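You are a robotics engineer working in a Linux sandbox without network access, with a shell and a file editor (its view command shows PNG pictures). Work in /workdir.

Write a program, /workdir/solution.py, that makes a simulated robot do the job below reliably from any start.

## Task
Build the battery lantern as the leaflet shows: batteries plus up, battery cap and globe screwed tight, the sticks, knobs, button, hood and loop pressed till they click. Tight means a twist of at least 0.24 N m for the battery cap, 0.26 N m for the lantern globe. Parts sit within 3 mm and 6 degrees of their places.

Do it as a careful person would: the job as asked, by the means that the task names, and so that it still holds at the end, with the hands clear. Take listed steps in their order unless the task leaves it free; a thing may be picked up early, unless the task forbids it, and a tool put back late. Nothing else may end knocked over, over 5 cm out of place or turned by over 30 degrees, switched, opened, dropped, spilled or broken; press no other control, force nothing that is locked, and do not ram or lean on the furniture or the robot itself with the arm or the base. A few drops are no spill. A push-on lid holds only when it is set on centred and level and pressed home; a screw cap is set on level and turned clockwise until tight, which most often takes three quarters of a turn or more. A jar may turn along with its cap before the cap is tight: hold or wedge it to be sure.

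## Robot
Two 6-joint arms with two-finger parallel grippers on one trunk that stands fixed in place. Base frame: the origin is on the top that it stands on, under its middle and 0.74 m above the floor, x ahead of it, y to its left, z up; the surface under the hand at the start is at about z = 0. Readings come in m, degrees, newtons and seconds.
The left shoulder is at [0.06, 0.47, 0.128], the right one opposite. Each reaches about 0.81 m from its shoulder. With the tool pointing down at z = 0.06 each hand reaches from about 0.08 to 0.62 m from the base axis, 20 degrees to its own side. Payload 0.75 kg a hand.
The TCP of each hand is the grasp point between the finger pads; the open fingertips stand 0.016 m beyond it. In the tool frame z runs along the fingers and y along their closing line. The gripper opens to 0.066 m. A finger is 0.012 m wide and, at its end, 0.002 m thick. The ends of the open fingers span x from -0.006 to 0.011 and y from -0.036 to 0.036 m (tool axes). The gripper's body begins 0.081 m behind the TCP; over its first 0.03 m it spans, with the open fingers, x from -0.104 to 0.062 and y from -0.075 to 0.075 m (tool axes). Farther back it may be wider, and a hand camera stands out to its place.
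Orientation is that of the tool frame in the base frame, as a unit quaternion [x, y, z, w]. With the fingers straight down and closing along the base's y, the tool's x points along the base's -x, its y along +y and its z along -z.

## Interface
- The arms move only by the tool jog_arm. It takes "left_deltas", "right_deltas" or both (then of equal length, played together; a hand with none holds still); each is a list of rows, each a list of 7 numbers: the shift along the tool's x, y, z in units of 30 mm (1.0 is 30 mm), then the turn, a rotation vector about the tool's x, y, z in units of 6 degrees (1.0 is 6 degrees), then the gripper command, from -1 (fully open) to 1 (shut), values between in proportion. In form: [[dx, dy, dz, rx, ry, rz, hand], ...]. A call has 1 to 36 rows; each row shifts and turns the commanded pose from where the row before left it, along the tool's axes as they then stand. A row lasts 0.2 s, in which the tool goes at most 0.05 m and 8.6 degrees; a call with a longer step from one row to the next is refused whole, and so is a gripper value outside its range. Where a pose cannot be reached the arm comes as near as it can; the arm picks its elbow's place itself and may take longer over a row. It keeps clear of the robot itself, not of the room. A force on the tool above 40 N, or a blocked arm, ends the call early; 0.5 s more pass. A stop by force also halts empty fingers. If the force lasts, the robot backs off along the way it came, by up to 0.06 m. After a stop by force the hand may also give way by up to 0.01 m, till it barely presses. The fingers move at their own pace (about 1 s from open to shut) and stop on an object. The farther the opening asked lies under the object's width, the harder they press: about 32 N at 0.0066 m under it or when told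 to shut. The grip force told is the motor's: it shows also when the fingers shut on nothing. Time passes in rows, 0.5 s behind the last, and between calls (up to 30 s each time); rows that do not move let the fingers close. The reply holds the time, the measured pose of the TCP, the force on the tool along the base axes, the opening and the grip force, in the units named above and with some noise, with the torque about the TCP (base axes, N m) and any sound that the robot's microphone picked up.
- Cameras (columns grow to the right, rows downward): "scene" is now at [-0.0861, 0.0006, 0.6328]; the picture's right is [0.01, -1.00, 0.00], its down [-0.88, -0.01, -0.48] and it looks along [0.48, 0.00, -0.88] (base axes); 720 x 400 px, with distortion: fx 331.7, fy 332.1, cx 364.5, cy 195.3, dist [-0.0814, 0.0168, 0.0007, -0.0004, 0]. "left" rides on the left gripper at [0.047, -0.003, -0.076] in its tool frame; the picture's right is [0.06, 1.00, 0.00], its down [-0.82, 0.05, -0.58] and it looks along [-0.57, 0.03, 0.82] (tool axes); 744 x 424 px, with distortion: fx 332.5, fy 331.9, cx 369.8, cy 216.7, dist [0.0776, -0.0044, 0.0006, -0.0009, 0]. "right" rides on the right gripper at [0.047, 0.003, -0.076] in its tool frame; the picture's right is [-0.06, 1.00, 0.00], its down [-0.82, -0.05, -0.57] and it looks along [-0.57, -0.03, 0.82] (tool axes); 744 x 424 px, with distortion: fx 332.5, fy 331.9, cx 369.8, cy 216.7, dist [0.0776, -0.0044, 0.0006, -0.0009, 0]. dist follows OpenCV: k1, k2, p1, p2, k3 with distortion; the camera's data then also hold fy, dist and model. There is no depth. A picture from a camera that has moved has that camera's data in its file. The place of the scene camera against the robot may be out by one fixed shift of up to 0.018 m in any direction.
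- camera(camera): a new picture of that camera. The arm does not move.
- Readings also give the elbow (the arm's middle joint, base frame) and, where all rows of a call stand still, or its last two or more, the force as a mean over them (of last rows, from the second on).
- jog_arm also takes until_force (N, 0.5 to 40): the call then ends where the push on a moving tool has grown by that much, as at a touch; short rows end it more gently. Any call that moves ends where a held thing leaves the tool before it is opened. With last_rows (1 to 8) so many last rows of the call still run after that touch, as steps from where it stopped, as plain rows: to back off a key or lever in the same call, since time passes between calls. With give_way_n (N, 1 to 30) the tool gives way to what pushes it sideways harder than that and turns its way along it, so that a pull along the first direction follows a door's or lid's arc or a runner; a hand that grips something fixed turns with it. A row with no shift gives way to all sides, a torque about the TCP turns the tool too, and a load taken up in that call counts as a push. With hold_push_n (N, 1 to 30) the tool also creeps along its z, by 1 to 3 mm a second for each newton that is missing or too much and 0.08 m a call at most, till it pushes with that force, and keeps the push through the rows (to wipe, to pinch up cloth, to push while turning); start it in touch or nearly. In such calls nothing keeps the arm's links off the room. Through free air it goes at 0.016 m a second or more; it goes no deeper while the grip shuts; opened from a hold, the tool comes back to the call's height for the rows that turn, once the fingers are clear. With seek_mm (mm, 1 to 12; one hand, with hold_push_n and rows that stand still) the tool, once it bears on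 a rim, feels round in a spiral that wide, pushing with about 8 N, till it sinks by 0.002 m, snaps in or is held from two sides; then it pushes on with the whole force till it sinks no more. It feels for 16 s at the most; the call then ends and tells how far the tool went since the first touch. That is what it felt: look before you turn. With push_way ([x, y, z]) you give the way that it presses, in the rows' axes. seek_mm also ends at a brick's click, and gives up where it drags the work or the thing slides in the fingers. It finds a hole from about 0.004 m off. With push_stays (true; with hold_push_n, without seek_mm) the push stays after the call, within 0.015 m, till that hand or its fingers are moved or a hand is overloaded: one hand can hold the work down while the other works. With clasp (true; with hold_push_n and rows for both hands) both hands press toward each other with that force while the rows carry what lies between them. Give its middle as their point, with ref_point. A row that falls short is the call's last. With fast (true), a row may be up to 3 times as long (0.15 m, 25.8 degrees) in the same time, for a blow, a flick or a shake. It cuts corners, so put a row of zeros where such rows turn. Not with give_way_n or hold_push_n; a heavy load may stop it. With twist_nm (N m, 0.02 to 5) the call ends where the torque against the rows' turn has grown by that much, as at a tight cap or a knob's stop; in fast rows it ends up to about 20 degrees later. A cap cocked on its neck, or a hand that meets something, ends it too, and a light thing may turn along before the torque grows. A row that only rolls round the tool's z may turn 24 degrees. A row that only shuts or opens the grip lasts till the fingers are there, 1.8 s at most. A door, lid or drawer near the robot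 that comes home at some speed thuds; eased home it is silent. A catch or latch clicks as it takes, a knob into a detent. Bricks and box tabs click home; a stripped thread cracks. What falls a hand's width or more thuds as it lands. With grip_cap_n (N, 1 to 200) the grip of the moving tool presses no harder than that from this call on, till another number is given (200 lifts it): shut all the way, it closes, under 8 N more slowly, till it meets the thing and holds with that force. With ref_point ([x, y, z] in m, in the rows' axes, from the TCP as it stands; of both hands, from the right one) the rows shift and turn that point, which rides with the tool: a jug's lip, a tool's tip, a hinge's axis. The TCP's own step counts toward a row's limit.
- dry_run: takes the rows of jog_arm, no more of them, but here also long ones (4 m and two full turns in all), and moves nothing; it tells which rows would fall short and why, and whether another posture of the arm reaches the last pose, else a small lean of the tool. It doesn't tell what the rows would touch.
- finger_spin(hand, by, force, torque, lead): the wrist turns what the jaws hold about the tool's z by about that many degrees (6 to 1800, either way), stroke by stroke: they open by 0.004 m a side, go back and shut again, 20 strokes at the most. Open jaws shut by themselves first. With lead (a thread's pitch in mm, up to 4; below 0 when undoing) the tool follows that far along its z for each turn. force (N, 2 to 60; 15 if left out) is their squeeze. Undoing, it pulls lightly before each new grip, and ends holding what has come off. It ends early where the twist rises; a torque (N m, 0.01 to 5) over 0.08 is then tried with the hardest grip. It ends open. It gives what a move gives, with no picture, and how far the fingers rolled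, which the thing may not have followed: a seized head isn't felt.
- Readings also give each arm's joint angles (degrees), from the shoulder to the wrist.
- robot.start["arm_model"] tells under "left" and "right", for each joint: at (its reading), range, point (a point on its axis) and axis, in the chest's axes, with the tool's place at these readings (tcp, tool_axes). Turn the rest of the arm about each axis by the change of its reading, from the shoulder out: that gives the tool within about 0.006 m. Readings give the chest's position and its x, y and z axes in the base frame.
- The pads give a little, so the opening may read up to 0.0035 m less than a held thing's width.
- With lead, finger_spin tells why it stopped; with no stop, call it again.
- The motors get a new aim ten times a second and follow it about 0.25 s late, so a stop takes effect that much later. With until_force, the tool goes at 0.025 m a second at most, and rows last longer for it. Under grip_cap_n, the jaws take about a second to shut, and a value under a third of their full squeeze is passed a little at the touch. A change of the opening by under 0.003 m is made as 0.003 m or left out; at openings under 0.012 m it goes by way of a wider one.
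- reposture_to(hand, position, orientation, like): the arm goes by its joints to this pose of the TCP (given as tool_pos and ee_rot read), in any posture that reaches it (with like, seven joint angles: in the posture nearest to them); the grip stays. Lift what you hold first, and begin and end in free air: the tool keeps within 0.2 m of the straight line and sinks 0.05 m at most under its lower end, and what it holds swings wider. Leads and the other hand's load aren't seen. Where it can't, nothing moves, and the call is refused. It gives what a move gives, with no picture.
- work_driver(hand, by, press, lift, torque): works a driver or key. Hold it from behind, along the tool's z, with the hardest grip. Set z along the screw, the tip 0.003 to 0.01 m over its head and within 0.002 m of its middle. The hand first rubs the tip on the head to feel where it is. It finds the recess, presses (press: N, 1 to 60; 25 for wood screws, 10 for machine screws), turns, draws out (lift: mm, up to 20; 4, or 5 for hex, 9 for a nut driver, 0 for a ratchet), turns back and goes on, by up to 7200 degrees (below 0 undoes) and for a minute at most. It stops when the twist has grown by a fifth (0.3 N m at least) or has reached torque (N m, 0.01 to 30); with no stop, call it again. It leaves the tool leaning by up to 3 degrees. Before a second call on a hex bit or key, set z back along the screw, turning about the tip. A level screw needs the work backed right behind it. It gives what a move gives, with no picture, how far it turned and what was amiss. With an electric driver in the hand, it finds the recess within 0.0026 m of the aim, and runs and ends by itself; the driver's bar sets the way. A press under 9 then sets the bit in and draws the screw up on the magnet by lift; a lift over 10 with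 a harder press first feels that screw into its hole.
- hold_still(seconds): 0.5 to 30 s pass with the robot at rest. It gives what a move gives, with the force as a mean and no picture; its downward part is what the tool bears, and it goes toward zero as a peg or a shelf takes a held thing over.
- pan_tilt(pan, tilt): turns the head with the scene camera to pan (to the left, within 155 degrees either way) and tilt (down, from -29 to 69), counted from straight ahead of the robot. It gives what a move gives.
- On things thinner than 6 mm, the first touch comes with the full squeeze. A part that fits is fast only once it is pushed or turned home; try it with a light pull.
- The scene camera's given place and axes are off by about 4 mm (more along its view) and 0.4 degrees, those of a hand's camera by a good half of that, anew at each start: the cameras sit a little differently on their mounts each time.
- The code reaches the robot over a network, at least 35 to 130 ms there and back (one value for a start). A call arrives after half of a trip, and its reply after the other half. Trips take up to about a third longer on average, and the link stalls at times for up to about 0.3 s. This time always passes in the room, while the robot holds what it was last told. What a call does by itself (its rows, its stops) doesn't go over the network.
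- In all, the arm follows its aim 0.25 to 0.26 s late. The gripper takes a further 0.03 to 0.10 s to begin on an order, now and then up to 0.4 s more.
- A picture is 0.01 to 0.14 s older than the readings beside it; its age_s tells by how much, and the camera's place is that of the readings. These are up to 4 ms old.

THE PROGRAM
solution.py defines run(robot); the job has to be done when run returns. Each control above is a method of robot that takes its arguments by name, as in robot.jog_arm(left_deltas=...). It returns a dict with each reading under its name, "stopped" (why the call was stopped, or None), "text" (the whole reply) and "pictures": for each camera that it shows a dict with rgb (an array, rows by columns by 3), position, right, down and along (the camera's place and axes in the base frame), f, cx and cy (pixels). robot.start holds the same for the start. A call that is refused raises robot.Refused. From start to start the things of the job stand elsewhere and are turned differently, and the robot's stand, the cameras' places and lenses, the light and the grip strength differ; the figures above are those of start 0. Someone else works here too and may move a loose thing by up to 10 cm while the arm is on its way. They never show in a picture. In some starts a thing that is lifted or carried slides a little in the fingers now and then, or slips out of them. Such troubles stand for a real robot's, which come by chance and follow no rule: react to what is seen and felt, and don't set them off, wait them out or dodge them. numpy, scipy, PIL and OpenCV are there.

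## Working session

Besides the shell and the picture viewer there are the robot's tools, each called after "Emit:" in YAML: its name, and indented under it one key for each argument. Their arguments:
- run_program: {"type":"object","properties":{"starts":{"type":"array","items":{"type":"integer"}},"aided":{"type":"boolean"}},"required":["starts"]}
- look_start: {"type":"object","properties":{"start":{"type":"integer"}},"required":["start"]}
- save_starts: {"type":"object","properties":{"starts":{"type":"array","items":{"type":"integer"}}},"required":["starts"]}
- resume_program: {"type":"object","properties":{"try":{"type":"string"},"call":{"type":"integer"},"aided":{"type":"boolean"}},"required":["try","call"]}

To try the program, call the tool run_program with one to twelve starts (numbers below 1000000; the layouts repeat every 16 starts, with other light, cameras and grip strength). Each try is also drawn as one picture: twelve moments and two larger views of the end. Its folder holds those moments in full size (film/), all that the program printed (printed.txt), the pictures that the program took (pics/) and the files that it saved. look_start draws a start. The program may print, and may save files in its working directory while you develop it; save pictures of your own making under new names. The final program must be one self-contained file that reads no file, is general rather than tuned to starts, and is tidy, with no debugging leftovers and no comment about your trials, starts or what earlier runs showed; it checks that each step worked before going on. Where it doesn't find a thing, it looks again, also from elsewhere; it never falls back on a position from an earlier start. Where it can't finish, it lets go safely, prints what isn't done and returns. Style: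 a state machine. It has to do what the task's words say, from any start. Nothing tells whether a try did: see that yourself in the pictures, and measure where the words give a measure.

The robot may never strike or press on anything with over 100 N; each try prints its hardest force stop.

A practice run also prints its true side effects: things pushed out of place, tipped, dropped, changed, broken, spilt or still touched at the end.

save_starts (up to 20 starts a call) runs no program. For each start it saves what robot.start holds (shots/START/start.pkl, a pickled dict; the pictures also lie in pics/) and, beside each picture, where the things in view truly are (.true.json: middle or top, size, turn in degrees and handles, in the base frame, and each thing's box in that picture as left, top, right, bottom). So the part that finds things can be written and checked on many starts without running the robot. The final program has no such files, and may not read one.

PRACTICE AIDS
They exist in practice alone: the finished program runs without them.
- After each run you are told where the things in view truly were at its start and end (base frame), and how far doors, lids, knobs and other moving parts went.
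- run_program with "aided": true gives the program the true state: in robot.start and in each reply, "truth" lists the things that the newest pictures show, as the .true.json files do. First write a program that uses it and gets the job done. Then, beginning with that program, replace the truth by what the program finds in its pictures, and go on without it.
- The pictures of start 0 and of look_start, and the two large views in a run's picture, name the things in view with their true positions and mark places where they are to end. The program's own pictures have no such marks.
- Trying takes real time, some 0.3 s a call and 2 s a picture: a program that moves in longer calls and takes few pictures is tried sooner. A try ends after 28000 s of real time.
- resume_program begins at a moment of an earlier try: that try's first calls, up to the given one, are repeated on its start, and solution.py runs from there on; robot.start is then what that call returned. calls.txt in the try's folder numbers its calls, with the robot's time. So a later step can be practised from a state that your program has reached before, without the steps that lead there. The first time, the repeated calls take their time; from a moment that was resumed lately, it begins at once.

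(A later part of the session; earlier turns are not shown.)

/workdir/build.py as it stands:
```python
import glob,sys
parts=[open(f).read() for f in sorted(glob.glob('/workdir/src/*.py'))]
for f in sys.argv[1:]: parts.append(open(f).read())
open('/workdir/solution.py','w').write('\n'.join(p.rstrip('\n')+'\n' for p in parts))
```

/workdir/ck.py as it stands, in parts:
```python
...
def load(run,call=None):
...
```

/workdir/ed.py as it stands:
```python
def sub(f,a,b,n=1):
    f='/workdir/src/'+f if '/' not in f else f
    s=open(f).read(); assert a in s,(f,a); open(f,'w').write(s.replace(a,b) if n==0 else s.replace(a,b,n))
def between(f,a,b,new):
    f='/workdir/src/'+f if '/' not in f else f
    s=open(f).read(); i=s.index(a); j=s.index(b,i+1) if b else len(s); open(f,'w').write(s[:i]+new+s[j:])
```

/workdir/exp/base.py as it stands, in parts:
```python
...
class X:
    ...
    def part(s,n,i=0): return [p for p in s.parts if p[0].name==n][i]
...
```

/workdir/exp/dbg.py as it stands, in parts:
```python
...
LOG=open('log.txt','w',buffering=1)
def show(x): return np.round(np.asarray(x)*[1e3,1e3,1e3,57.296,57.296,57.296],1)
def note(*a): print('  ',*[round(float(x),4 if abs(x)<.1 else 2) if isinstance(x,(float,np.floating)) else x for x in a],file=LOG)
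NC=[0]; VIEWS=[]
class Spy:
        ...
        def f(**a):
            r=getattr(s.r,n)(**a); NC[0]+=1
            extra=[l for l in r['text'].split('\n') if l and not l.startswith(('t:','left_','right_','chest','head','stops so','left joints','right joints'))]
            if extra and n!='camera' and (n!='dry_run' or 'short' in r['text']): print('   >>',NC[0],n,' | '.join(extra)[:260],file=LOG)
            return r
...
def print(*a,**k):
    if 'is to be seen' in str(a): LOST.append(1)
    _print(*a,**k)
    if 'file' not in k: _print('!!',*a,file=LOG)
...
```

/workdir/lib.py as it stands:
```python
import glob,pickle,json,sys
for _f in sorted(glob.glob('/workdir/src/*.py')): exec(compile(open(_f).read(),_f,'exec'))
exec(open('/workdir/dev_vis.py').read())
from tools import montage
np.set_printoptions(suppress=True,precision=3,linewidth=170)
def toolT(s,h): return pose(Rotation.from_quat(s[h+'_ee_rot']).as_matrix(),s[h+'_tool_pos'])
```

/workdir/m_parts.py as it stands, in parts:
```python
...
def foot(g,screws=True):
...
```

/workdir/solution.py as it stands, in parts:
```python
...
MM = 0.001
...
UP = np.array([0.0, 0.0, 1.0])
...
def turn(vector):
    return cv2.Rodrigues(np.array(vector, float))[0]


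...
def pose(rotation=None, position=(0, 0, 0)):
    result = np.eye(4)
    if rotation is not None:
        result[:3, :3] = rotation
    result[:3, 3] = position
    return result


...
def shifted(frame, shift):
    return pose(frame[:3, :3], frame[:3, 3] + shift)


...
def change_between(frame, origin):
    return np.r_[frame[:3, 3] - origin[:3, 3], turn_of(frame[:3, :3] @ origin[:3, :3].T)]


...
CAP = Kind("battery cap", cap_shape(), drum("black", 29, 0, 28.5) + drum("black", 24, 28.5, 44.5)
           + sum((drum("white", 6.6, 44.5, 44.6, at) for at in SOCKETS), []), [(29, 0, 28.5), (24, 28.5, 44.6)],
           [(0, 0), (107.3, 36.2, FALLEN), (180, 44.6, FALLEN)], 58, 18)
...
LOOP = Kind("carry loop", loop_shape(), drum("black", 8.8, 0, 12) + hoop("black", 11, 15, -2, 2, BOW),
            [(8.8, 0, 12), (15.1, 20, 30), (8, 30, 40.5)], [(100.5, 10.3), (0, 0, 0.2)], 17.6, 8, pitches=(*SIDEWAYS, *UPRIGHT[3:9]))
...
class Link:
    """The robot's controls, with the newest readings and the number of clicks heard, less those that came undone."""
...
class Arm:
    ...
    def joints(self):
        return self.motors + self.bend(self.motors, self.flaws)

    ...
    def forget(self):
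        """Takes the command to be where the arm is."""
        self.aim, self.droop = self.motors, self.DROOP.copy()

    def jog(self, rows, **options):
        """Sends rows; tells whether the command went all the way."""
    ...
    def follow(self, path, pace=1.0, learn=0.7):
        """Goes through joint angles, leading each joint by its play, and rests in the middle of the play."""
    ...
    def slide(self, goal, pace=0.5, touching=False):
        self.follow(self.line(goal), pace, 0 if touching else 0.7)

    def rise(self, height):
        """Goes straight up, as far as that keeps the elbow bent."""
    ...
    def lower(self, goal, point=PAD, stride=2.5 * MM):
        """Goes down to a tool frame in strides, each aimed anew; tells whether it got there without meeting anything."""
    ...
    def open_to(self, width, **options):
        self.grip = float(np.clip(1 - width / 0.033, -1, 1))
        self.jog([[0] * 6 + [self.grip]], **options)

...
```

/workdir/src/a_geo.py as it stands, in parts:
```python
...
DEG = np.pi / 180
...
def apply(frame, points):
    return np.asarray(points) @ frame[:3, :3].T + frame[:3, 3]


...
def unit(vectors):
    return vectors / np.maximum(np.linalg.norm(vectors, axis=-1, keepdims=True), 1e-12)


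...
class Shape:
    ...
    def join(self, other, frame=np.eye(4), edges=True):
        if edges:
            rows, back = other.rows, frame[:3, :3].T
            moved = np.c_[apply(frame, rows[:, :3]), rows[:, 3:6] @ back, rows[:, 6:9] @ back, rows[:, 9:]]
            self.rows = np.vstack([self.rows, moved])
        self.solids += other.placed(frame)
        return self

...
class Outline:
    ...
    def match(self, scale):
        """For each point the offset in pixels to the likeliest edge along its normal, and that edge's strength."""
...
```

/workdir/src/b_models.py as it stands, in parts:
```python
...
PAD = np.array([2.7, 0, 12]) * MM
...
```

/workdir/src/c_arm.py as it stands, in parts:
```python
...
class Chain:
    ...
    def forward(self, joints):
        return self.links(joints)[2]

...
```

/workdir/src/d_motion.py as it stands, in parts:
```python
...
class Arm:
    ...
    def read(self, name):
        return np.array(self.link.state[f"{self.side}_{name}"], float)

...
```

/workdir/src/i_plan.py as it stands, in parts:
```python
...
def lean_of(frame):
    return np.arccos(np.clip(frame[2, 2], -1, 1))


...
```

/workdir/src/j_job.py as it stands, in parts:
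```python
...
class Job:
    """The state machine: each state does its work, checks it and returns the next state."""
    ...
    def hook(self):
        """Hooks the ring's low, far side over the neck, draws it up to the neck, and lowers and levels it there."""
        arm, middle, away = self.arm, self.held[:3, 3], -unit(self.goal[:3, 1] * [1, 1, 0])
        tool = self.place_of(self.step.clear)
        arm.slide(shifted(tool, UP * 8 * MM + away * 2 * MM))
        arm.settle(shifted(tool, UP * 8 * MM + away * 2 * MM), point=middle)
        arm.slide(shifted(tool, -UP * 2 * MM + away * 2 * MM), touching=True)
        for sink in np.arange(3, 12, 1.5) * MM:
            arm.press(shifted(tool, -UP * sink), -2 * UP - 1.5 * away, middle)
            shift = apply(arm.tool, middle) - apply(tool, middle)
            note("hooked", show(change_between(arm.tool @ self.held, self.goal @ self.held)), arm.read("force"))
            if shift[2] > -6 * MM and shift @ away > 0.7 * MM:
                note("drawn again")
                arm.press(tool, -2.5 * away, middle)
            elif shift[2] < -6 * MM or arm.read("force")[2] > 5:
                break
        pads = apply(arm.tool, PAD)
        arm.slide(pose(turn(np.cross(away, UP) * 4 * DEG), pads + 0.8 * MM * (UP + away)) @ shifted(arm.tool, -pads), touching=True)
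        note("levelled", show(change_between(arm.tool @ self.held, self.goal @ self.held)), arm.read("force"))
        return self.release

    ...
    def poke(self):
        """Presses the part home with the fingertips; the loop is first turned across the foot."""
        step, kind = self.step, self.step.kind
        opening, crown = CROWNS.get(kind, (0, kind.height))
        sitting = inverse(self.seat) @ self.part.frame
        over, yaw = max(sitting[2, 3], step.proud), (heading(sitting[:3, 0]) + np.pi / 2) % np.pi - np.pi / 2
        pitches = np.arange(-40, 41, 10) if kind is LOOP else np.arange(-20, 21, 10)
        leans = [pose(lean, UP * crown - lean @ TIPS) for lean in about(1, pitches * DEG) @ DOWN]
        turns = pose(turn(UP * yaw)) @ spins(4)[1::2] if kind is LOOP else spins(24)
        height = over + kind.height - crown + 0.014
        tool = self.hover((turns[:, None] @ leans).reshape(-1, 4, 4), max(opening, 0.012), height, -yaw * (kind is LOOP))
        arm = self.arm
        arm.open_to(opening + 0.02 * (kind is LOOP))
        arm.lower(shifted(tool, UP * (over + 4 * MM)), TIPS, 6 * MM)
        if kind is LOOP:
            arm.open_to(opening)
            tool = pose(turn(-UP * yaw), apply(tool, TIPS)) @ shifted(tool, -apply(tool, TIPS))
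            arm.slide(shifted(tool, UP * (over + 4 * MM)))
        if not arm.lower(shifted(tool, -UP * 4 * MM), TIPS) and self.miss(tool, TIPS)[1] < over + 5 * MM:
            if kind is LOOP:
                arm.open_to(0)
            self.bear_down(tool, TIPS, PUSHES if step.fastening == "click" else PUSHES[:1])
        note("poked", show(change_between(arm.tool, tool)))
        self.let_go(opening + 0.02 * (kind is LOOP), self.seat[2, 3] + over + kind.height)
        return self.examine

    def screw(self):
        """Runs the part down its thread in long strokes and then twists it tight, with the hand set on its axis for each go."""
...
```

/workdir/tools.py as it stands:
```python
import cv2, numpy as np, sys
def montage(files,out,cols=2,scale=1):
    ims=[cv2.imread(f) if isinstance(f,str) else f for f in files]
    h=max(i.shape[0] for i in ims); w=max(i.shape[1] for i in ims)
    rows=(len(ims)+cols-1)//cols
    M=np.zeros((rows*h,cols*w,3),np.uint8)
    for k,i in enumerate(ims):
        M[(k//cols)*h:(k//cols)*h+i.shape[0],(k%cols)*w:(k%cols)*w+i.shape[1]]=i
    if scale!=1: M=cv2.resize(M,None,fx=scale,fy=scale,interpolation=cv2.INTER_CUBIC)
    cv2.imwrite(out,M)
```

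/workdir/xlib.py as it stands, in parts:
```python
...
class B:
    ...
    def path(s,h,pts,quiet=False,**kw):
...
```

```bash
cd /workdir && sed -n '/plan hood/,/record hood/p' runs/051_start81/log.txt | grep -v "\[pic" | cut -c1-120 | head -60; sed -n '/survey red button/,/take red/p' runs/051_start81/log.txt | cut -c1-120
```

```text
725 t=1167 cpu=125 plan hood
   plan right pitch -0.0 open 0.0436 at [ 0.42 -0.4   0.02] False None None
726 t=1167 cpu=126 approach hood
   hover 0.7 166 [ 0.   0.4 -0.3 -0.1 -0.1  0.2] [ 417.23 -403.05   -2.38]
      v [-2.   0.6 14.1] [-0.8  0.3 -0.4]
      v [0.  0.3 3.5] [ 0.  -0.6 -0.4]
      v [ 0.5 -0.4 -0.5] [-0.5  0.2 -0.2]
   at grasp [-0.   0.2  0.7 -0.   0.1 -0.1] [-0.25  0.35  0.43  1.62 -0.08 -1.1 ]
734 t=1177 cpu=126 take hood
   width 0.0283
736 t=1181 cpu=126 review hood
   held 0.7 144 [-0.5  0.1  0.4 -0.2 -0.2 -0.1] 0.0283
737 t=1181 cpu=126 aim hood
   held 0.61 143 [ 0.1  0.   0.   0.1  0.1 -0.1] 0.0283
   seat 0.49 637 [ 0.1  0.4  0.2  0.1 -0.   0.1] [0.14 0.06 0.19]
742 t=1191 cpu=127 insert hood
   over seat [-0.4 -0.4 11.1 -0.1  0.3  0. ] [-0.05  0.11  0.35  0.03  0.01  0.17]
      v [ 0.5 -0.   5.6] [-0.8 -1.2 -0.8]
      v [0.5 0.3 3. ] [0.  0.1 1.7]
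   set on False [ 0.5  0.3  6.  -0.1 -0.   0. ] [0.  0.1 1.7]
   over seat [-0.2  0.5  8.8  0.1  0.1  0.2] [-0.05  0.    0.52  0.08 -0.22  0.11]
      v [ 0.2 -0.5  2.8] [-0.9 -0.6 -0.5]
      v [0.4 0.5 2.7] [0.1 0.1 4.4]
   set on False [ 0.4  0.5  5.7  0.2 -0.2  0.2] [0.1 0.1 4.4]
   over seat [-0.3  0.5 10.3 -0.   0.1  0.3] [-0.1  -0.07  0.47  0.1   0.02  0.08]
      v [0.1 1.  5. ] [0.7 0.9 0.3]
      v [0.5 0.5 3.3] [1.2 0.8 2.3]
      v [0.2 0.4 2.6] [0.3 0.5 1. ]
      v [0.1 0.4 2.5] [-0.3  0.2  2.8]
      v [0.1 0.1 2.6] [ 0.6 -1.1  3. ]
   >> 756 jog_arm the right tool went since the first touch: [-0.0001, -0.0007, -0.0003]
      v [0.5 1.  5.5] [ 1.  -2.2 11.4]
      v [ 0.3 -0.1  5.3] [ 1.  -2.3 13.1]
   set on True [ 0.3 -0.1  5.   0.2 -0.2 -0.1] [ 1.  -2.3 13.1]
758 t=1227 cpu=127 back_off hood
   rise short 12.46
   rise short 6.69
761 t=1232 cpu=128 review hood
   >> 762 jog_arm heard: thud | stopped in row 11 (right hand): the held thing left the tool; the commanded pose is now 
!! Setback in review: stopped in row 11 (right hand): the held thing left the tool; the commanded pose is now the measur
762 t=1235 cpu=128 recover hood
764 t=1239 cpu=128 survey hood
766 t=1241 cpu=129 inspect hood
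   confirm 0.74 193 1.0
   other 0.74 193 1.0
   other 0.74 193 1.0
769 t=1245 cpu=131 plan hood
   plan right pitch -0.0 open 0.0436 at [ 0.28 -0.24  0.02] False None None
770 t=1245 cpu=131 approach hood
   hover 0.73 167 [ 0.1  0.3  0.   0.  -0.1 -0.3] [ 281.02 -240.08   -1.28]
      v [ 0.4 -0.5 15.1] [1.  1.7 0.4]
      v [ 0.1 -0.7  4.9] [ 0.2  0.8 -0.2]
      v [-0.1  0.2 -0.4] [0.8 0.8 0.1]
   at grasp [ 0.9  1.3  1.5  0.2 -0.3  0.1] [-0.01  0.36  0.05 -0.38  0.08  0.24]
779 t=1258 cpu=132 take hood
   width 0.0283
781 t=1261 cpu=132 review hood
   held 0.7 141 [ 0.2  0.1  0.5 -0.   0.1 -0.1] 0.0283
782 t=1261 cpu=132 aim hood
   held 0.57 141 [ 0.1 -0.  -0.   0.1  0.1 -0. ] 0.0283
81 t=162 cpu=27 survey red button
83 t=168 cpu=28 inspect red button
   >> 85 jog_arm right hand out of reach, approached as far as the arm can: row 18 (row 18: the arm would meet the robot
   [pic 86 ]
   confirm 0.92 75 1.0
   mark 0.0146 24 0.78
86 t=174 cpu=30 plan red button
   >> 87 dry_run right hand would fall short: row 1, 2, 3 (row 1: the arm would meet the robot's body; short by 0.095 m 
   >> 88 dry_run right hand would fall short: row 1, 2, 3 (row 1: the arm would meet the robot's body; short by 0.095 m 
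   >> 89 dry_run right hand would fall short: row 1, 2, 3 (row 1: the arm would meet the robot's body; short by 0.095 m 
   >> 90 dry_run right hand would fall short: row 1, 2, 3, 4 (row 1: the arm would meet the robot's body; short by 0.049
   >> 91 dry_run left hand would fall short: row 6, 7, 8 (row 6: the arm would meet the other arm; short by 0.052 m and 
   >> 92 dry_run right hand would fall short: row 1, 2, 3 (row 1: the arm would meet the robot's body; short by 0.096 m 
   >> 93 dry_run left hand would fall short: row 6, 7, 8 (row 6: the arm would meet the other arm; short by 0.052 m and 
   >> 94 dry_run left hand would fall short: row 6, 7, 8 (row 6: the arm would meet the other arm; short by 0.051 m and 
   >> 95 dry_run left hand would fall short: row 6, 7, 8 (row 6: the arm would meet the other arm; short by 0.051 m and 
   >> 96 dry_run right hand would fall short: row 1, 2, 3 (row 1: the arm would meet the robot's body; short by 0.098 m 
   >> 97 dry_run right hand would fall short: row 1, 2, 3 (row 1: the arm would meet the robot's body; short by 0.097 m 
   >> 98 dry_run right hand would fall short: row 1, 2, 3 (row 1: the arm would meet the robot's body; short by 0.097 m 
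   >> 99 dry_run right hand would fall short: row 1, 2, 3 (row 1: the arm would meet the robot's body; short by 0.098 m 
   >> 100 dry_run right hand would fall short: row 1, 2, 3 (row 1: the arm would meet the robot's body; short by 0.096 m
   >> 101 dry_run right hand would fall short: row 1, 2, 3, 4 (row 1: the arm would meet the robot's body; short by 0.05
   >> 102 dry_run left hand would fall short: row 6, 7, 8 (row 6: the arm would meet the other arm; short by 0.051 m and
   >> 103 dry_run right hand would fall short: row 1, 2, 3 (row 1: the arm would meet the robot's body; short by 0.095 m
   >> 104 dry_run right hand would fall short: row 1, 2, 3 (row 1: the arm would meet the robot's body; short by 0.095 m
   >> 105 dry_run right hand would fall short: row 1, 2, 3 (row 1: the arm would meet the robot's body; short by 0.095 m
   >> 106 dry_run right hand would fall short: row 1, 2, 3 (row 1: the arm would meet the robot's body; short by 0.095 m
   >> 107 dry_run right hand would fall short: row 1, 2, 3 (row 1: the arm would meet the robot's body; short by 0.094 m
   >> 108 dry_run right hand would fall short: row 1, 2, 3 (row 1: the arm would meet the robot's body; short by 0.094 m
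   >> 109 dry_run left hand would fall short: row 6, 7, 8 (row 6: the arm would meet the other arm; short by 0.059 m and
   >> 110 dry_run right hand would fall short: row 1, 2, 3, 4 (row 1: the arm would meet the robot's body; short by 0.03
   >> 111 dry_run right hand would fall short: row 1, 2, 3 (row 1: the arm would meet the robot's body; short by 0.104 m
   >> 112 dry_run left hand would fall short: row 6, 7, 8 (row 6: the arm would meet the other arm; short by 0.059 m and
   >> 113 dry_run right hand would fall short: row 1, 2, 3, 4 (row 1: the arm would meet the robot's body; short by 0.04
   >> 114 dry_run left hand would fall short: row 6, 7, 8 (row 6: the arm would meet the other arm; short by 0.037 m and
!! Setback in plan: no way to take the red button
114 t=174 cpu=35 recover red button
116 t=186 cpu=35 survey red button
118 t=190 cpu=35 inspect red button
   [pic 121 ]
   confirm 0.88 74 1.0
   other 0.85 74 1.0
   other 0.85 74 1.0
   mark 0.23 24 0.96
121 t=197 cpu=39 plan red button
   plan right pitch 0.0 open 0.0287 at [0.08 0.04 0.01] False None None
122 t=197 cpu=39 approach red button
   [pic 125 ]
   hover 0.9 74 [-0.1 -0.2  0.4 -0.1  0.   0.1] [79.1  39.09  1.66]
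   mark 0.14 24 0.94
      v [ 0.1  0.7 10.2] [-0.4  0.5  0.1]
      v [-0.2 -0.8 -1.6] [0.1 0.4 0.4]
   at grasp [-0.2 -0.8  0.3 -0.   0.1 -0.1] [-0.27  0.57 -0.51 -0.05  0.26 -0.12]
127 t=206 cpu=40 take red button
```

```bash
cd /workdir && cat > t69.py <<'E'
import lib,ck,re
from ck import *
lib.note=lambda *a:None; lib.show=lambda x:x
np.set_printoptions(precision=2,suppress=True,linewidth=200)
for run in sorted(glob.glob('runs/04[3-6]_*')+glob.glob('runs/051_*')):
    run=os.path.basename(run)
    if not os.path.exists(f'runs/{run}/ck.pkl'): continue
    L=open(f'runs/{run}/log.txt').read().split('\n')
    st=[(i,int(m[1]),m[2]) for i,l in enumerate(L) if (m:=re.match(r'(\d+) t=\S+ cpu=\S+ (\w+) seal ring',l))]
    seq=[s for _,_,s in st if s in('hook','poke','record','recover','take','put_down')]
    if seq.count('poke')+seq.count('recover')==0: continue
    print(run,' '.join(seq))
    away=None
    for i,c,s in st:
        if s=='hook':
            job,V=load(run,c); away=-unit(job.goal[:3,1]*[1,1,0]); print('  hook away',away,[l.strip()[:42] for l in L[i+1:i+12] if 'hooked' in l or 'levelled' in l or 'drawn' in l])
        if s=='poke':
            job,V=load(run,c); z=job.part.frame[:3,2]; print('    poke high side',-unit(z*[1,1,0]),'tilt',round(lean_of(job.part.frame)/DEG),'h',round((job.part.frame-job.seat)[2,3]*1e3,1))
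E
python t69.py | cut -c1-420
```

```text
044_start66 recover take recover take recover recover
046_start79 take hook poke record
  hook away [ 0.87 -0.49 -0.  ] ['hooked [-0.3  1.7 15.2  0.2 -0.1  0. ] [ 0', 'hooked [-0.7  1.4 14.1  0.   0.1  0. ] [ 0', 'hooked [-1.   1.5 12.7  0.1  0.   0. ] [ 1', 'levelled [ 0.5  2.  17.4 -1.8 -3.5  0.1] [']
    poke high side [-0.73 -0.68 -0.  ] tilt 17 h 9.4
046_start80 take hook poke poke poke recover take hook record
  hook away [ 0.89 -0.46 -0.  ] ['hooked [-1.3 -0.3 15.9  0.1  0.3  0.1] [ 2', 'hooked [-1.1  0.3 15.1  0.3  0.3  0.1] [ 1', 'hooked [-1.3  0.  13.6  0.3  0.3  0.1] [1.', 'levelled [ 1.9 -2.  15.7 -1.5 -3.2 -0.1] [']
    poke high side [-0.88  0.47 -0.  ] tilt 18 h 9.6
    poke high side [-0.79  0.61 -0.  ] tilt 20 h 10.0
    poke high side [-0.87  0.5  -0.  ] tilt 19 h 9.6
  hook away [ 0.87 -0.5  -0.  ] ['hooked [-0.9 -0.5 14.8  0.2  0.1 -0.2] [2.', 'hooked [-1.1 -0.1 13.4  0.2  0.1 -0.2] [ 1', 'hooked [-1.1 -0.1 12.2  0.1  0.1 -0.2] [ 1', 'levelled [ 0.6 -0.9 12.1 -1.6 -3.3  0. ] [']
046_start84 take hook poke poke recover take recover poke poke record
  hook away [-0.86 -0.51 -0.  ] ['hooked [ 0.7  1.  13.1  0.1 -0.3  0.1] [-0', 'hooked [ 0.7  1.  13.   0.1 -0.3  0.1] [-0', 'hooked [ 0.8  0.6 12.2 -0.  -0.4  0.1] [-0', 'levelled [-2.8 -0.7 14.8 -1.9  3.2  0.2] [']
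    poke high side [ 0.97  0.25 -0.  ] tilt 17 h 9.3
    poke high side [ 0.95  0.31 -0.  ] tilt 22 h 11.4
    poke high side [ 0.7   0.71 -0.  ] tilt 19 h 11.8
    poke high side [ 0.74  0.67 -0.  ] tilt 14 h 7.7
046_start86 take hook poke record
  hook away [ 0.77 -0.63 -0.  ] ['hooked [-0.4  1.4 15.2  0.6 -0.   0.1] [ 1', 'hooked [-0.7  1.6 14.3  0.6 -0.1  0.1] [ 0', 'hooked [-1.1  1.4 12.2  0.8 -0.2  0. ] [2.', 'levelled [ 1.5 -0.6 14.7 -1.8 -3.2 -0. ] [']
    poke high side [-0.87  0.5  -0.  ] tilt 14 h 7.2
046_start87 take hook poke poke poke recover take recover poke record
  hook away [ 0.87 -0.49 -0.  ] ['hooked [ 0.2  1.7 16.1  0.5 -0.1 -0.1] [2.', 'hooked [ 0.2  1.8 15.6  0.5 -0.2 -0.1] [ 1', 'hooked [-0.1  1.8 13.4  0.5 -0.1 -0.1] [1.', 'levelled [ 0.9  1.3 14.8 -1.6 -3.5 -0. ] [']
    poke high side [-0.8 -0.6 -0. ] tilt 15 h 9.0
    poke high side [-0.9  -0.44 -0.  ] tilt 15 h 8.7
    poke high side [-0.92 -0.38 -0.  ] tilt 15 h 8.9
    poke high side [-0.78 -0.63 -0.  ] tilt 14 h 8.7
051_start90 take hook poke poke poke recover take recover poke poke poke recover take recover poke record
  hook away [ 0.88 -0.48 -0.  ] ['hooked [-1.1 -0.3 13.5 -0.1  0.   0.1] [ 2', 'hooked [-1.3 -0.2 13.2  0.   0.1  0.1] [1.', 'hooked [-1.5 -0.1 10.7  0.   0.1  0.1] [2.', 'hooked [-1.2 -0.3  9.8  0.2  0.   0.1] [1.', 'levelled [-0.  -1.2 13.7 -1.4 -3.5  0.1] [']
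    poke high side [-0.66  0.75 -0.  ] tilt 15 h 10.0
    poke high side [ 0.09  1.   -0.  ] tilt 17 h 9.2
    poke high side [ 0.12  0.99 -0.  ] tilt 17 h 9.1
    poke high side [ 0.23  0.97 -0.  ] tilt 16 h 9.0
    poke high side [ 0.51  0.86 -0.  ] tilt 16 h 9.7
    poke high side [ 0.51  0.86 -0.  ] tilt 13 h 9.5
    poke high side [ 0.47  0.88 -0.  ] tilt 14 h 8.7
051_start98 take hook poke record
  hook away [-0.51  0.86 -0.  ] ['hooked [-0.2 -0.3 11.2 -0.3 -0.1 -0.1] [0.', 'hooked [-0.2 -0.3 11.2 -0.4 -0.1  0. ] [0.', 'hooked [ 0.1 -0.1 11.1 -0.2 -0.2  0. ] [-0', 'levelled [-0.6  1.  13.5  3.4  1.8 -0. ] [']
    poke high side [ 0.15 -0.99 -0.  ] tilt 10 h 6.6
```

```bash
cd /workdir && for r in runs/051_* runs/046_*; do echo -n "${r: -11} "; awk '/ hook seal ring/{f=1} f&&/hooked/{h=$0} f&&/levelled/{l=$0} f&&/measured/{sub(/ *hooked/,"",h); sub(/ *levelled/,"",l); sub(/ *measured/,"",$0); print h,"|",l,"|",$0; exit}' $r/log.txt | tr -s ' '; done
```

```text
051_start81  [-0.4 1.1 10. 0.2 0.1 -0.1] [0.4 0.5 6.5] | [-0.2 0.9 10.9 -1.3 -3.7 -0.3] [-0.2 0.2 0.7] | 0.84 114 [-0.4 0.4 0.3 0.6 0.5 -0.2]
051_start88  [-0.3 -0.4 8.3 -0.3 0.4 -0.1] [3.2 4. 5.2] | [ 0.4 0.1 10.2 1. -3.2 0.1] [-0.5 1.5 1.8] | 0.81 110 [-0.4 0.1 0.9 0.2 0.6 -0.2]
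051_start89  [-0.6 0.9 10. 0.3 0.3 -0.4] [0.9 0.4 1.9] | [ 1.1 -0.2 12.5 -1.5 -3. -0.7] [ 0.1 0.1 -0.2] | 0.83 114 [-0.6 0.2 0.3 0.1 0.4 -0.1]
051_start90  [-1.2 -0.3 9.8 0.2 0. 0.1] [1.9 1.1 2.6] | [-0. -1.2 13.7 -1.4 -3.5 0.1] [1.1 3. 2.8] | 0.85 143 [ -0.2 -0.2 9.6 7.3 14. -45.3]
051_start91  [-1.4 0.6 9.6 0.5 -0.1 0.1] [ 1. -1.5 4.6] | [-1.2 -1.1 11.5 -2. -3.1 0.1] [ 0.6 -0.1 -0.2] | 0.79 113 [-0. 0. 0.7 -0.2 0.8 0.1]
051_start92  [-1. 1.2 8.8 0.3 0.4 -0.3] [ 0.6 -0.5 0.5] | [ 0.8 0.7 11. -0.9 -3.4 -0.7] [0.2 1.7 0.8] | 0.78 116 [-0.5 -0. 0.3 0.5 0.1 0. ]
051_start93  [ 1. 1.9 9.5 0.2 -0.5 0.2] [-1.9 0.7 3.8] | [ 0.4 1. 11.2 -1.3 3.2 0.6] [0.7 1.9 0.1] | 0.84 105 [ 0.1 0.4 0.6 -0.1 -0.3 0. ]
051_start94  [-1.3 0.5 8.7 0.2 -0.1 -0. ] [ 0.4 -0.9 2. ] | [ 0.3 -0.4 10.1 -2.1 -3.2 -0.1] [ 1.3 -0.3 1.3] | 0.81 116 [-0.4 0.4 0.6 0.2 0.6 -0.1]
051_start95  [-1.5 0.4 8.5 0.2 0.2 -0.1] [ 1.7 -0.3 2.2] | [-0.9 -0.3 9.7 -2. -3.5 0. ] [1.2 2.6 3.7] | 0.86 110 [-0.1 0.1 0.9 0.2 0.2 -0. ]
051_start96  [-0.8 1.2 9.3 0.4 -0. 0.1] [ 0.8 -0.1 1.8] | [ 0.6 0.7 10.3 -1.5 -3.5 0.2] [ 0.1 -0.5 -0.8] | 0.85 113 [-0.1 0.2 0.5 0.5 -0. -0.1]
051_start97  [-1.2 0.9 9. 0. 0.2 0.1] [ 1.3 -1. 1.9] | [ 0.2 0. 11.7 -1.4 -3.5 0.3] [-0.2 -0.7 -1.1] | 0.84 115 [-0.6 0.3 0.3 0.1 0.6 -0.2]
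051_start98  [ 0.1 -0.1 11.1 -0.2 -0.2 0. ] [-0.4 1.9 6.7] | [-0.6 1. 13.5 3.4 1.8 -0. ] [0.7 1.9 1.9] | 0.85 127 [ 0. -0.4 7.4 -8.8 12.1 131.9]
046_start76  [-0.2 1.1 11.4 0.5 -0. -0.1] [ 1.1 -1.3 1.4] | [ 0.3 -0.4 12.2 -1.6 -3.5 -0. ] [ 0.4 0.4 -1.5] | 0.82 117 [-0.7 0.2 0.7 0.5 0. -0.1]
046_start77  [ 1.1 -1.2 6.7 -0.5 0.2 -0. ] [-0.5 3.9 2.7] | [ 1.5 -0. 7.1 3. 1.1 -0.3] [-0.3 0.2 -1.1] | 0.91 83 [-0.1 0.2 -0. -0.5 -0. -0. ]
046_start78  [-0.6 0.7 10.5 0.1 0.1 0. ] [ 2.2 -0.3 2.4] | [ 0.6 0.3 12.7 -2.5 -3. -0.3] [-1.3 0. 0.3] | 0.81 115 [-0.6 0.3 0.4 0.3 -0.2 0. ]
046_start79  [-1. 1.5 12.7 0.1 0. 0. ] [ 1.6 -1. 2.1] | [ 0.5 2. 17.4 -1.8 -3.5 0.1] [-0.2 0.8 0. ] | 0.81 136 [-0.1 0.4 9.5 -6.6 16.7 44.5]
046_start80  [-1.3 0. 13.6 0.3 0.3 0.1] [1.7 0.1 1.6] | [ 1.9 -2. 15.7 -1.5 -3.2 -0.1] [ 0.8 -0.5 -0.3] | 0.83 147 [-0.1 -0.4 9.5 8.8 15.6 -0.2]
046_start81 046_start82  [-0.1 -1.4 7.5 -0.4 0. 0.1] [0. 5.1 1.7] | [-0.8 -0.6 9.5 2.8 2.1 -0.1] [0. 0.3 0.6] | 0.84 111 [ 0.6 -0. 0.8 -0.3 -0.8 -0.1]
046_start83  [-1.1 1.5 9.7 0.3 0.2 0. ] [2. 0.1 2.1] | [-0.1 1.2 11.3 -1.5 -3.1 -0.1] [ 0.9 -0.4 0.5] | 0.79 113 [-0.5 0.2 0.5 0.6 -0.7 0.2]
046_start84  [ 0.8 0.6 12.2 -0. -0.4 0.1] [-0.6 -0.8 1.5] | [-2.8 -0.7 14.8 -1.9 3.2 0.2] [ 0.4 -0.9 -0.3] | 0.88 142 [ -0.4 0.3 8.7 3.4 -16.3 0. ]
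046_start85  [-0.6 -1.4 8.6 -0.6 0.5 -0.1] [2.4 4. 2.8] | [ 0.3 -0.3 11.2 1.4 -2.6 0.1] [1.5 3. 0.7] | 0.82 114 [-0.6 0. 0.4 0.4 0.4 -0.1]
046_start86  [-1.1 1.4 12.2 0.8 -0.2 0. ] [2.2 0.6 1.6] | [ 1.5 -0.6 14.7 -1.8 -3.2 -0. ] [ 0.9 -0.2 0.1] | 0.9 134 [ -0.1 0.1 7.5 2. 14.3 -43.5]
046_start87  [-0.1 1.8 13.4 0.5 -0.1 -0.1] [1.4 0.7 3.1] | [ 0.9 1.3 14.8 -1.6 -3.5 -0. ] [-0.5 -0.5 0.1] | 0.83 140 [-0.2 0.2 9.2 -4.5 15.4 43.9]
```

```bash
cd /workdir && cat > t69.py <<'E'
import lib,ck,re
from ck import *
lib.note=lambda *a:None; lib.show=lambda x:x
np.set_printoptions(precision=2,suppress=True,linewidth=200)
for run in sorted(glob.glob('runs/04[3-6]_*')+glob.glob('runs/051_*')):
    run=os.path.basename(run)
    if not os.path.exists(f'runs/{run}/ck.pkl'): continue
    L=open(f'runs/{run}/log.txt').read().split('\n')
    st=[(i,int(m[1]),m[2]) for i,l in enumerate(L) if (m:=re.match(r'(\d+) t=\S+ cpu=\S+ (\w+) seal ring',l))]
    for n,(i,c,s) in enumerate(st):
        if s=='poke':
            job,V=load(run,c); z=job.part.frame[:3,2]; high=-unit(z*[1,1,0]); tilt=lean_of(job.part.frame)
            j2,V=load(run,st[n+1][1]); T=j2.arm.chain.forward(j2.arm.aim)
            print(run,'tilt',round(tilt/DEG),'angle of closing line to the high side',round(np.arccos(abs(unit(T[:3,1]*[1,1,0])@high))/DEG),st[n+2][2], [l.strip()[:40] for l in L[i:st[n+1][0]] if 'poked' in l])
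        if s=='take' and n>8:
            job,V=load(run,c); z=job.part.frame[:3,2]; high=-unit(z*[1,1,0]); T=job.arm.chain.forward(job.arm.aim)
            print(run,'   take: tilt',round(lean_of(job.part.frame)/DEG),'pads at',(apply(T,PAD)-job.seat[:3,3])*1e3,'high',high,st[n+1][2])
E
python t69.py | cut -c1-220
```

```text
044_start66    take: tilt 22 pads at [  4.85 -22.71  31.78] high [ 0.28 -0.96 -0.  ] recover
046_start79 tilt 17 angle of closing line to the high side 71 record ['poked [ 0.2  0.2  0.4  0.3 -0.1  0.2]']
046_start80 tilt 18 angle of closing line to the high side 4 poke ['poked [ 0.4 -0.4  0.7 -0.3  0.   0. ]']
046_start80 tilt 20 angle of closing line to the high side 5 poke ['poked [ 0.1  0.4  0.4  0.3 -0.3  0.1]']
046_start80 tilt 19 angle of closing line to the high side 2 recover ['poked [ 0.8  0.8  0.2  0.5 -0.5  0. ]']
046_start80    take: tilt 19 pads at [-22.72   8.56  28.51] high [-0.86  0.5  -0.  ] review
046_start84 tilt 17 angle of closing line to the high side 12 poke ['poked [ 0.8 -0.1  0.5 -0.2 -0.1  0.4]']
046_start84 tilt 22 angle of closing line to the high side 8 recover ['poked [-1.1  1.2 -4.1  0.2  0.1 -0.1]']
046_start84    take: tilt 24 pads at [-18.43  20.62  24.44] high [ 0.92  0.4  -0.  ] recover
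046_start84 tilt 19 angle of closing line to the high side 19 poke ['poked [-1.3 -0.5  0.4 -0.2  0.1  0.2]']
046_start84 tilt 14 angle of closing line to the high side 16 record ['poked [-0.3  0.3  0.2 -0.1  0.  -0. ]']
046_start86 tilt 14 angle of closing line to the high side 12 record ['poked [-0.5  1.5 -0.2  0.5 -0.1  0.2]']
046_start87 tilt 15 angle of closing line to the high side 68 poke ['poked [-0.7  2.3  5.8  0.5 -0.1  0.1]']
046_start87 tilt 15 angle of closing line to the high side 57 poke ['poked [-1.5  1.3  4.5  0.5 -0.2  0.3]']
046_start87 tilt 15 angle of closing line to the high side 53 recover ['poked [ 0.2  0.9 12.8  0.4 -0.2  0.2]']
046_start87    take: tilt 15 pads at [-24.11  -2.78  21.27] high [-0.66 -0.75 -0.  ] recover
046_start87 tilt 14 angle of closing line to the high side 69 record ['poked [-0.   0.5  0.5  0.3  0.1 -0.1]']
051_start90 tilt 15 angle of closing line to the high side 19 poke ['poked [-1.2  0.8  7.7  0.1 -0.   0.1]']
051_start90 tilt 17 angle of closing line to the high side 65 poke ['poked [-1.8  1.1  7.5  0.2 -0.2  0.1]']
051_start90 tilt 17 angle of closing line to the high side 67 recover ['poked [-1.8  1.1  7.1  0.5 -0.2  0.1]']
051_start90    take: tilt 17 pads at [ 6.4  19.08 26.9 ] high [ 0.2   0.98 -0.  ] recover
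051_start90 tilt 16 angle of closing line to the high side 73 poke ['poked [-0.5  0.4 11.4  0.4  0.3 -0.2]']
051_start90 tilt 16 angle of closing line to the high side 89 poke ['poked [-0.2  0.1  9.9  0.1 -0.   0.1]']
051_start90 tilt 13 angle of closing line to the high side 90 recover ['poked [ 0.4  0.1 10.3  0.2 -0.  -0. ]']
051_start90    take: tilt 14 pads at [ 9.01 20.98 27.52] high [ 0.47  0.88 -0.  ] recover
051_start90 tilt 14 angle of closing line to the high side 88 record ['poked [-0.4 -0.3 -0.   0.1 -0.1 -0. ]']
051_start98 tilt 10 angle of closing line to the high side 50 record ['poked [-0.1 -0.1  1.3  0.   0.1 -0.3]']
```

```bash
cd /workdir && cat > tmp/p.py <<'E'
from ed import *
sub('src/j_job.py','''        arm.slide(pose(turn(np.cross(away, UP) * 4 * DEG), pads + 0.8 * MM * (UP + away)) @ shifted(arm.tool, -pads), touching=True)
''','''        level = pose(turn(np.cross(away, UP) * 4 * DEG), pads + 0.8 * MM * away) @ shifted(arm.tool, -pads)
        arm.slide(shifted(level, UP * 0.8 * MM), touching=True)
        arm.lower(shifted(level, UP * 0.3 * MM), stride=1.5 * MM)
''')
sub('src/j_job.py','''        note("poked", show(change_between(arm.tool, tool)))
''','''        note("poked", show(change_between(arm.tool, tool)))
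        if kind is LOOP:
            arm.open_to(opening + 1.5 * MM)
            arm.rise(6 * MM)
''')
sub('src/j_job.py','''"""Presses the part home with the fingertips; the loop is first turned across the foot."""''','''"""Presses the part home with the fingertips. The loop is first turned across the foot, and the fingertips are lifted off it
        before they open wide, lest they drag the lantern."""''')
E
PYTHONPATH=. python tmp/p.py; cat > exp/x12.py <<'E'
STOP=lambda job,state: job.setbacks>7
_call=Link.call
STATE=['']
_trace=trace
def trace(job,state):
    STATE[0]=state.__name__; STATE[1:]=[job]; _trace(job,state)
def tr(r):
    T=r.get('truth') or []
    if isinstance(T,dict): T=T.get('things',[])
    return {t['name']:t for t in T}
LAST=[None]
def report(tag,r):
    T=tr(r); f=lambda n:(f"{T[n]['centre']} y{T[n]['yaw']} t{T[n].get('tilt')}" if n in T else '-')
    if 'reflector cap' in T and T['reflector cap']['centre'][2]>0.14 and f('reflector cap')+f('lantern globe')!=LAST[0]:
        print('      T',NC[0],STATE[0],tag,'refl',f('reflector cap'),'globe',f('lantern globe'),'cap',f('battery cap'),file=LOG)
        LAST[0]=f('reflector cap')+f('lantern globe')
def call(self,control,**a):
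    r=_call(self,control,**a)
    if control in('jog_arm','finger_spin'): report(control,r)
    return r
Link.call=call
_lg=Job.let_go
def let_go(self,*a):
    if STATE[0]=='screw':
        arm=self.arm; name='battery cap' if self.step.kind is CAP else 'lantern globe'; out=[]
        j=arm.joints; j[5]=0; arm.follow([j]); arm.open_to(0)
        def rec(tag):
            T=tr(self.link.state); y=lambda n:T[n]['yaw'] if n in T else np.nan
            out.append(f"{arm.joints[5]/DEG:.0f}:{arm.read('torque')[2]:.2f}/{y(name):.0f}/{y('red button' if name[0]=='b' else 'battery cap'):.0f}")
        rec(0)
        try:
            for i in range(12):
                arm.jog([[0,0,0,0,0,-2/6,1.0]]+[[0]*6+[1.0]]*2); rec(i)
            note('UNDO',name,*out); out=[]
            for i in range(22):
                arm.jog([[0,0,0,0,0,2/6,1.0]]+[[0]*6+[1.0]]*2); rec(i)
                if abs(arm.read('torque')[2])>0.42: break
            note('REDO',name,*out)
        except Setback as e: note('TEST',e,*out)
        arm.forget(); arm.open_to(0.066)
    _lg(self,*a)
if os.environ.get('NOTEST') is None: Job.let_go=let_go
E
python build.py exp/dbg.py exp/x12.py; python -c "import ast;ast.parse(open('solution.py').read())"
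```

```text
(no output)
```

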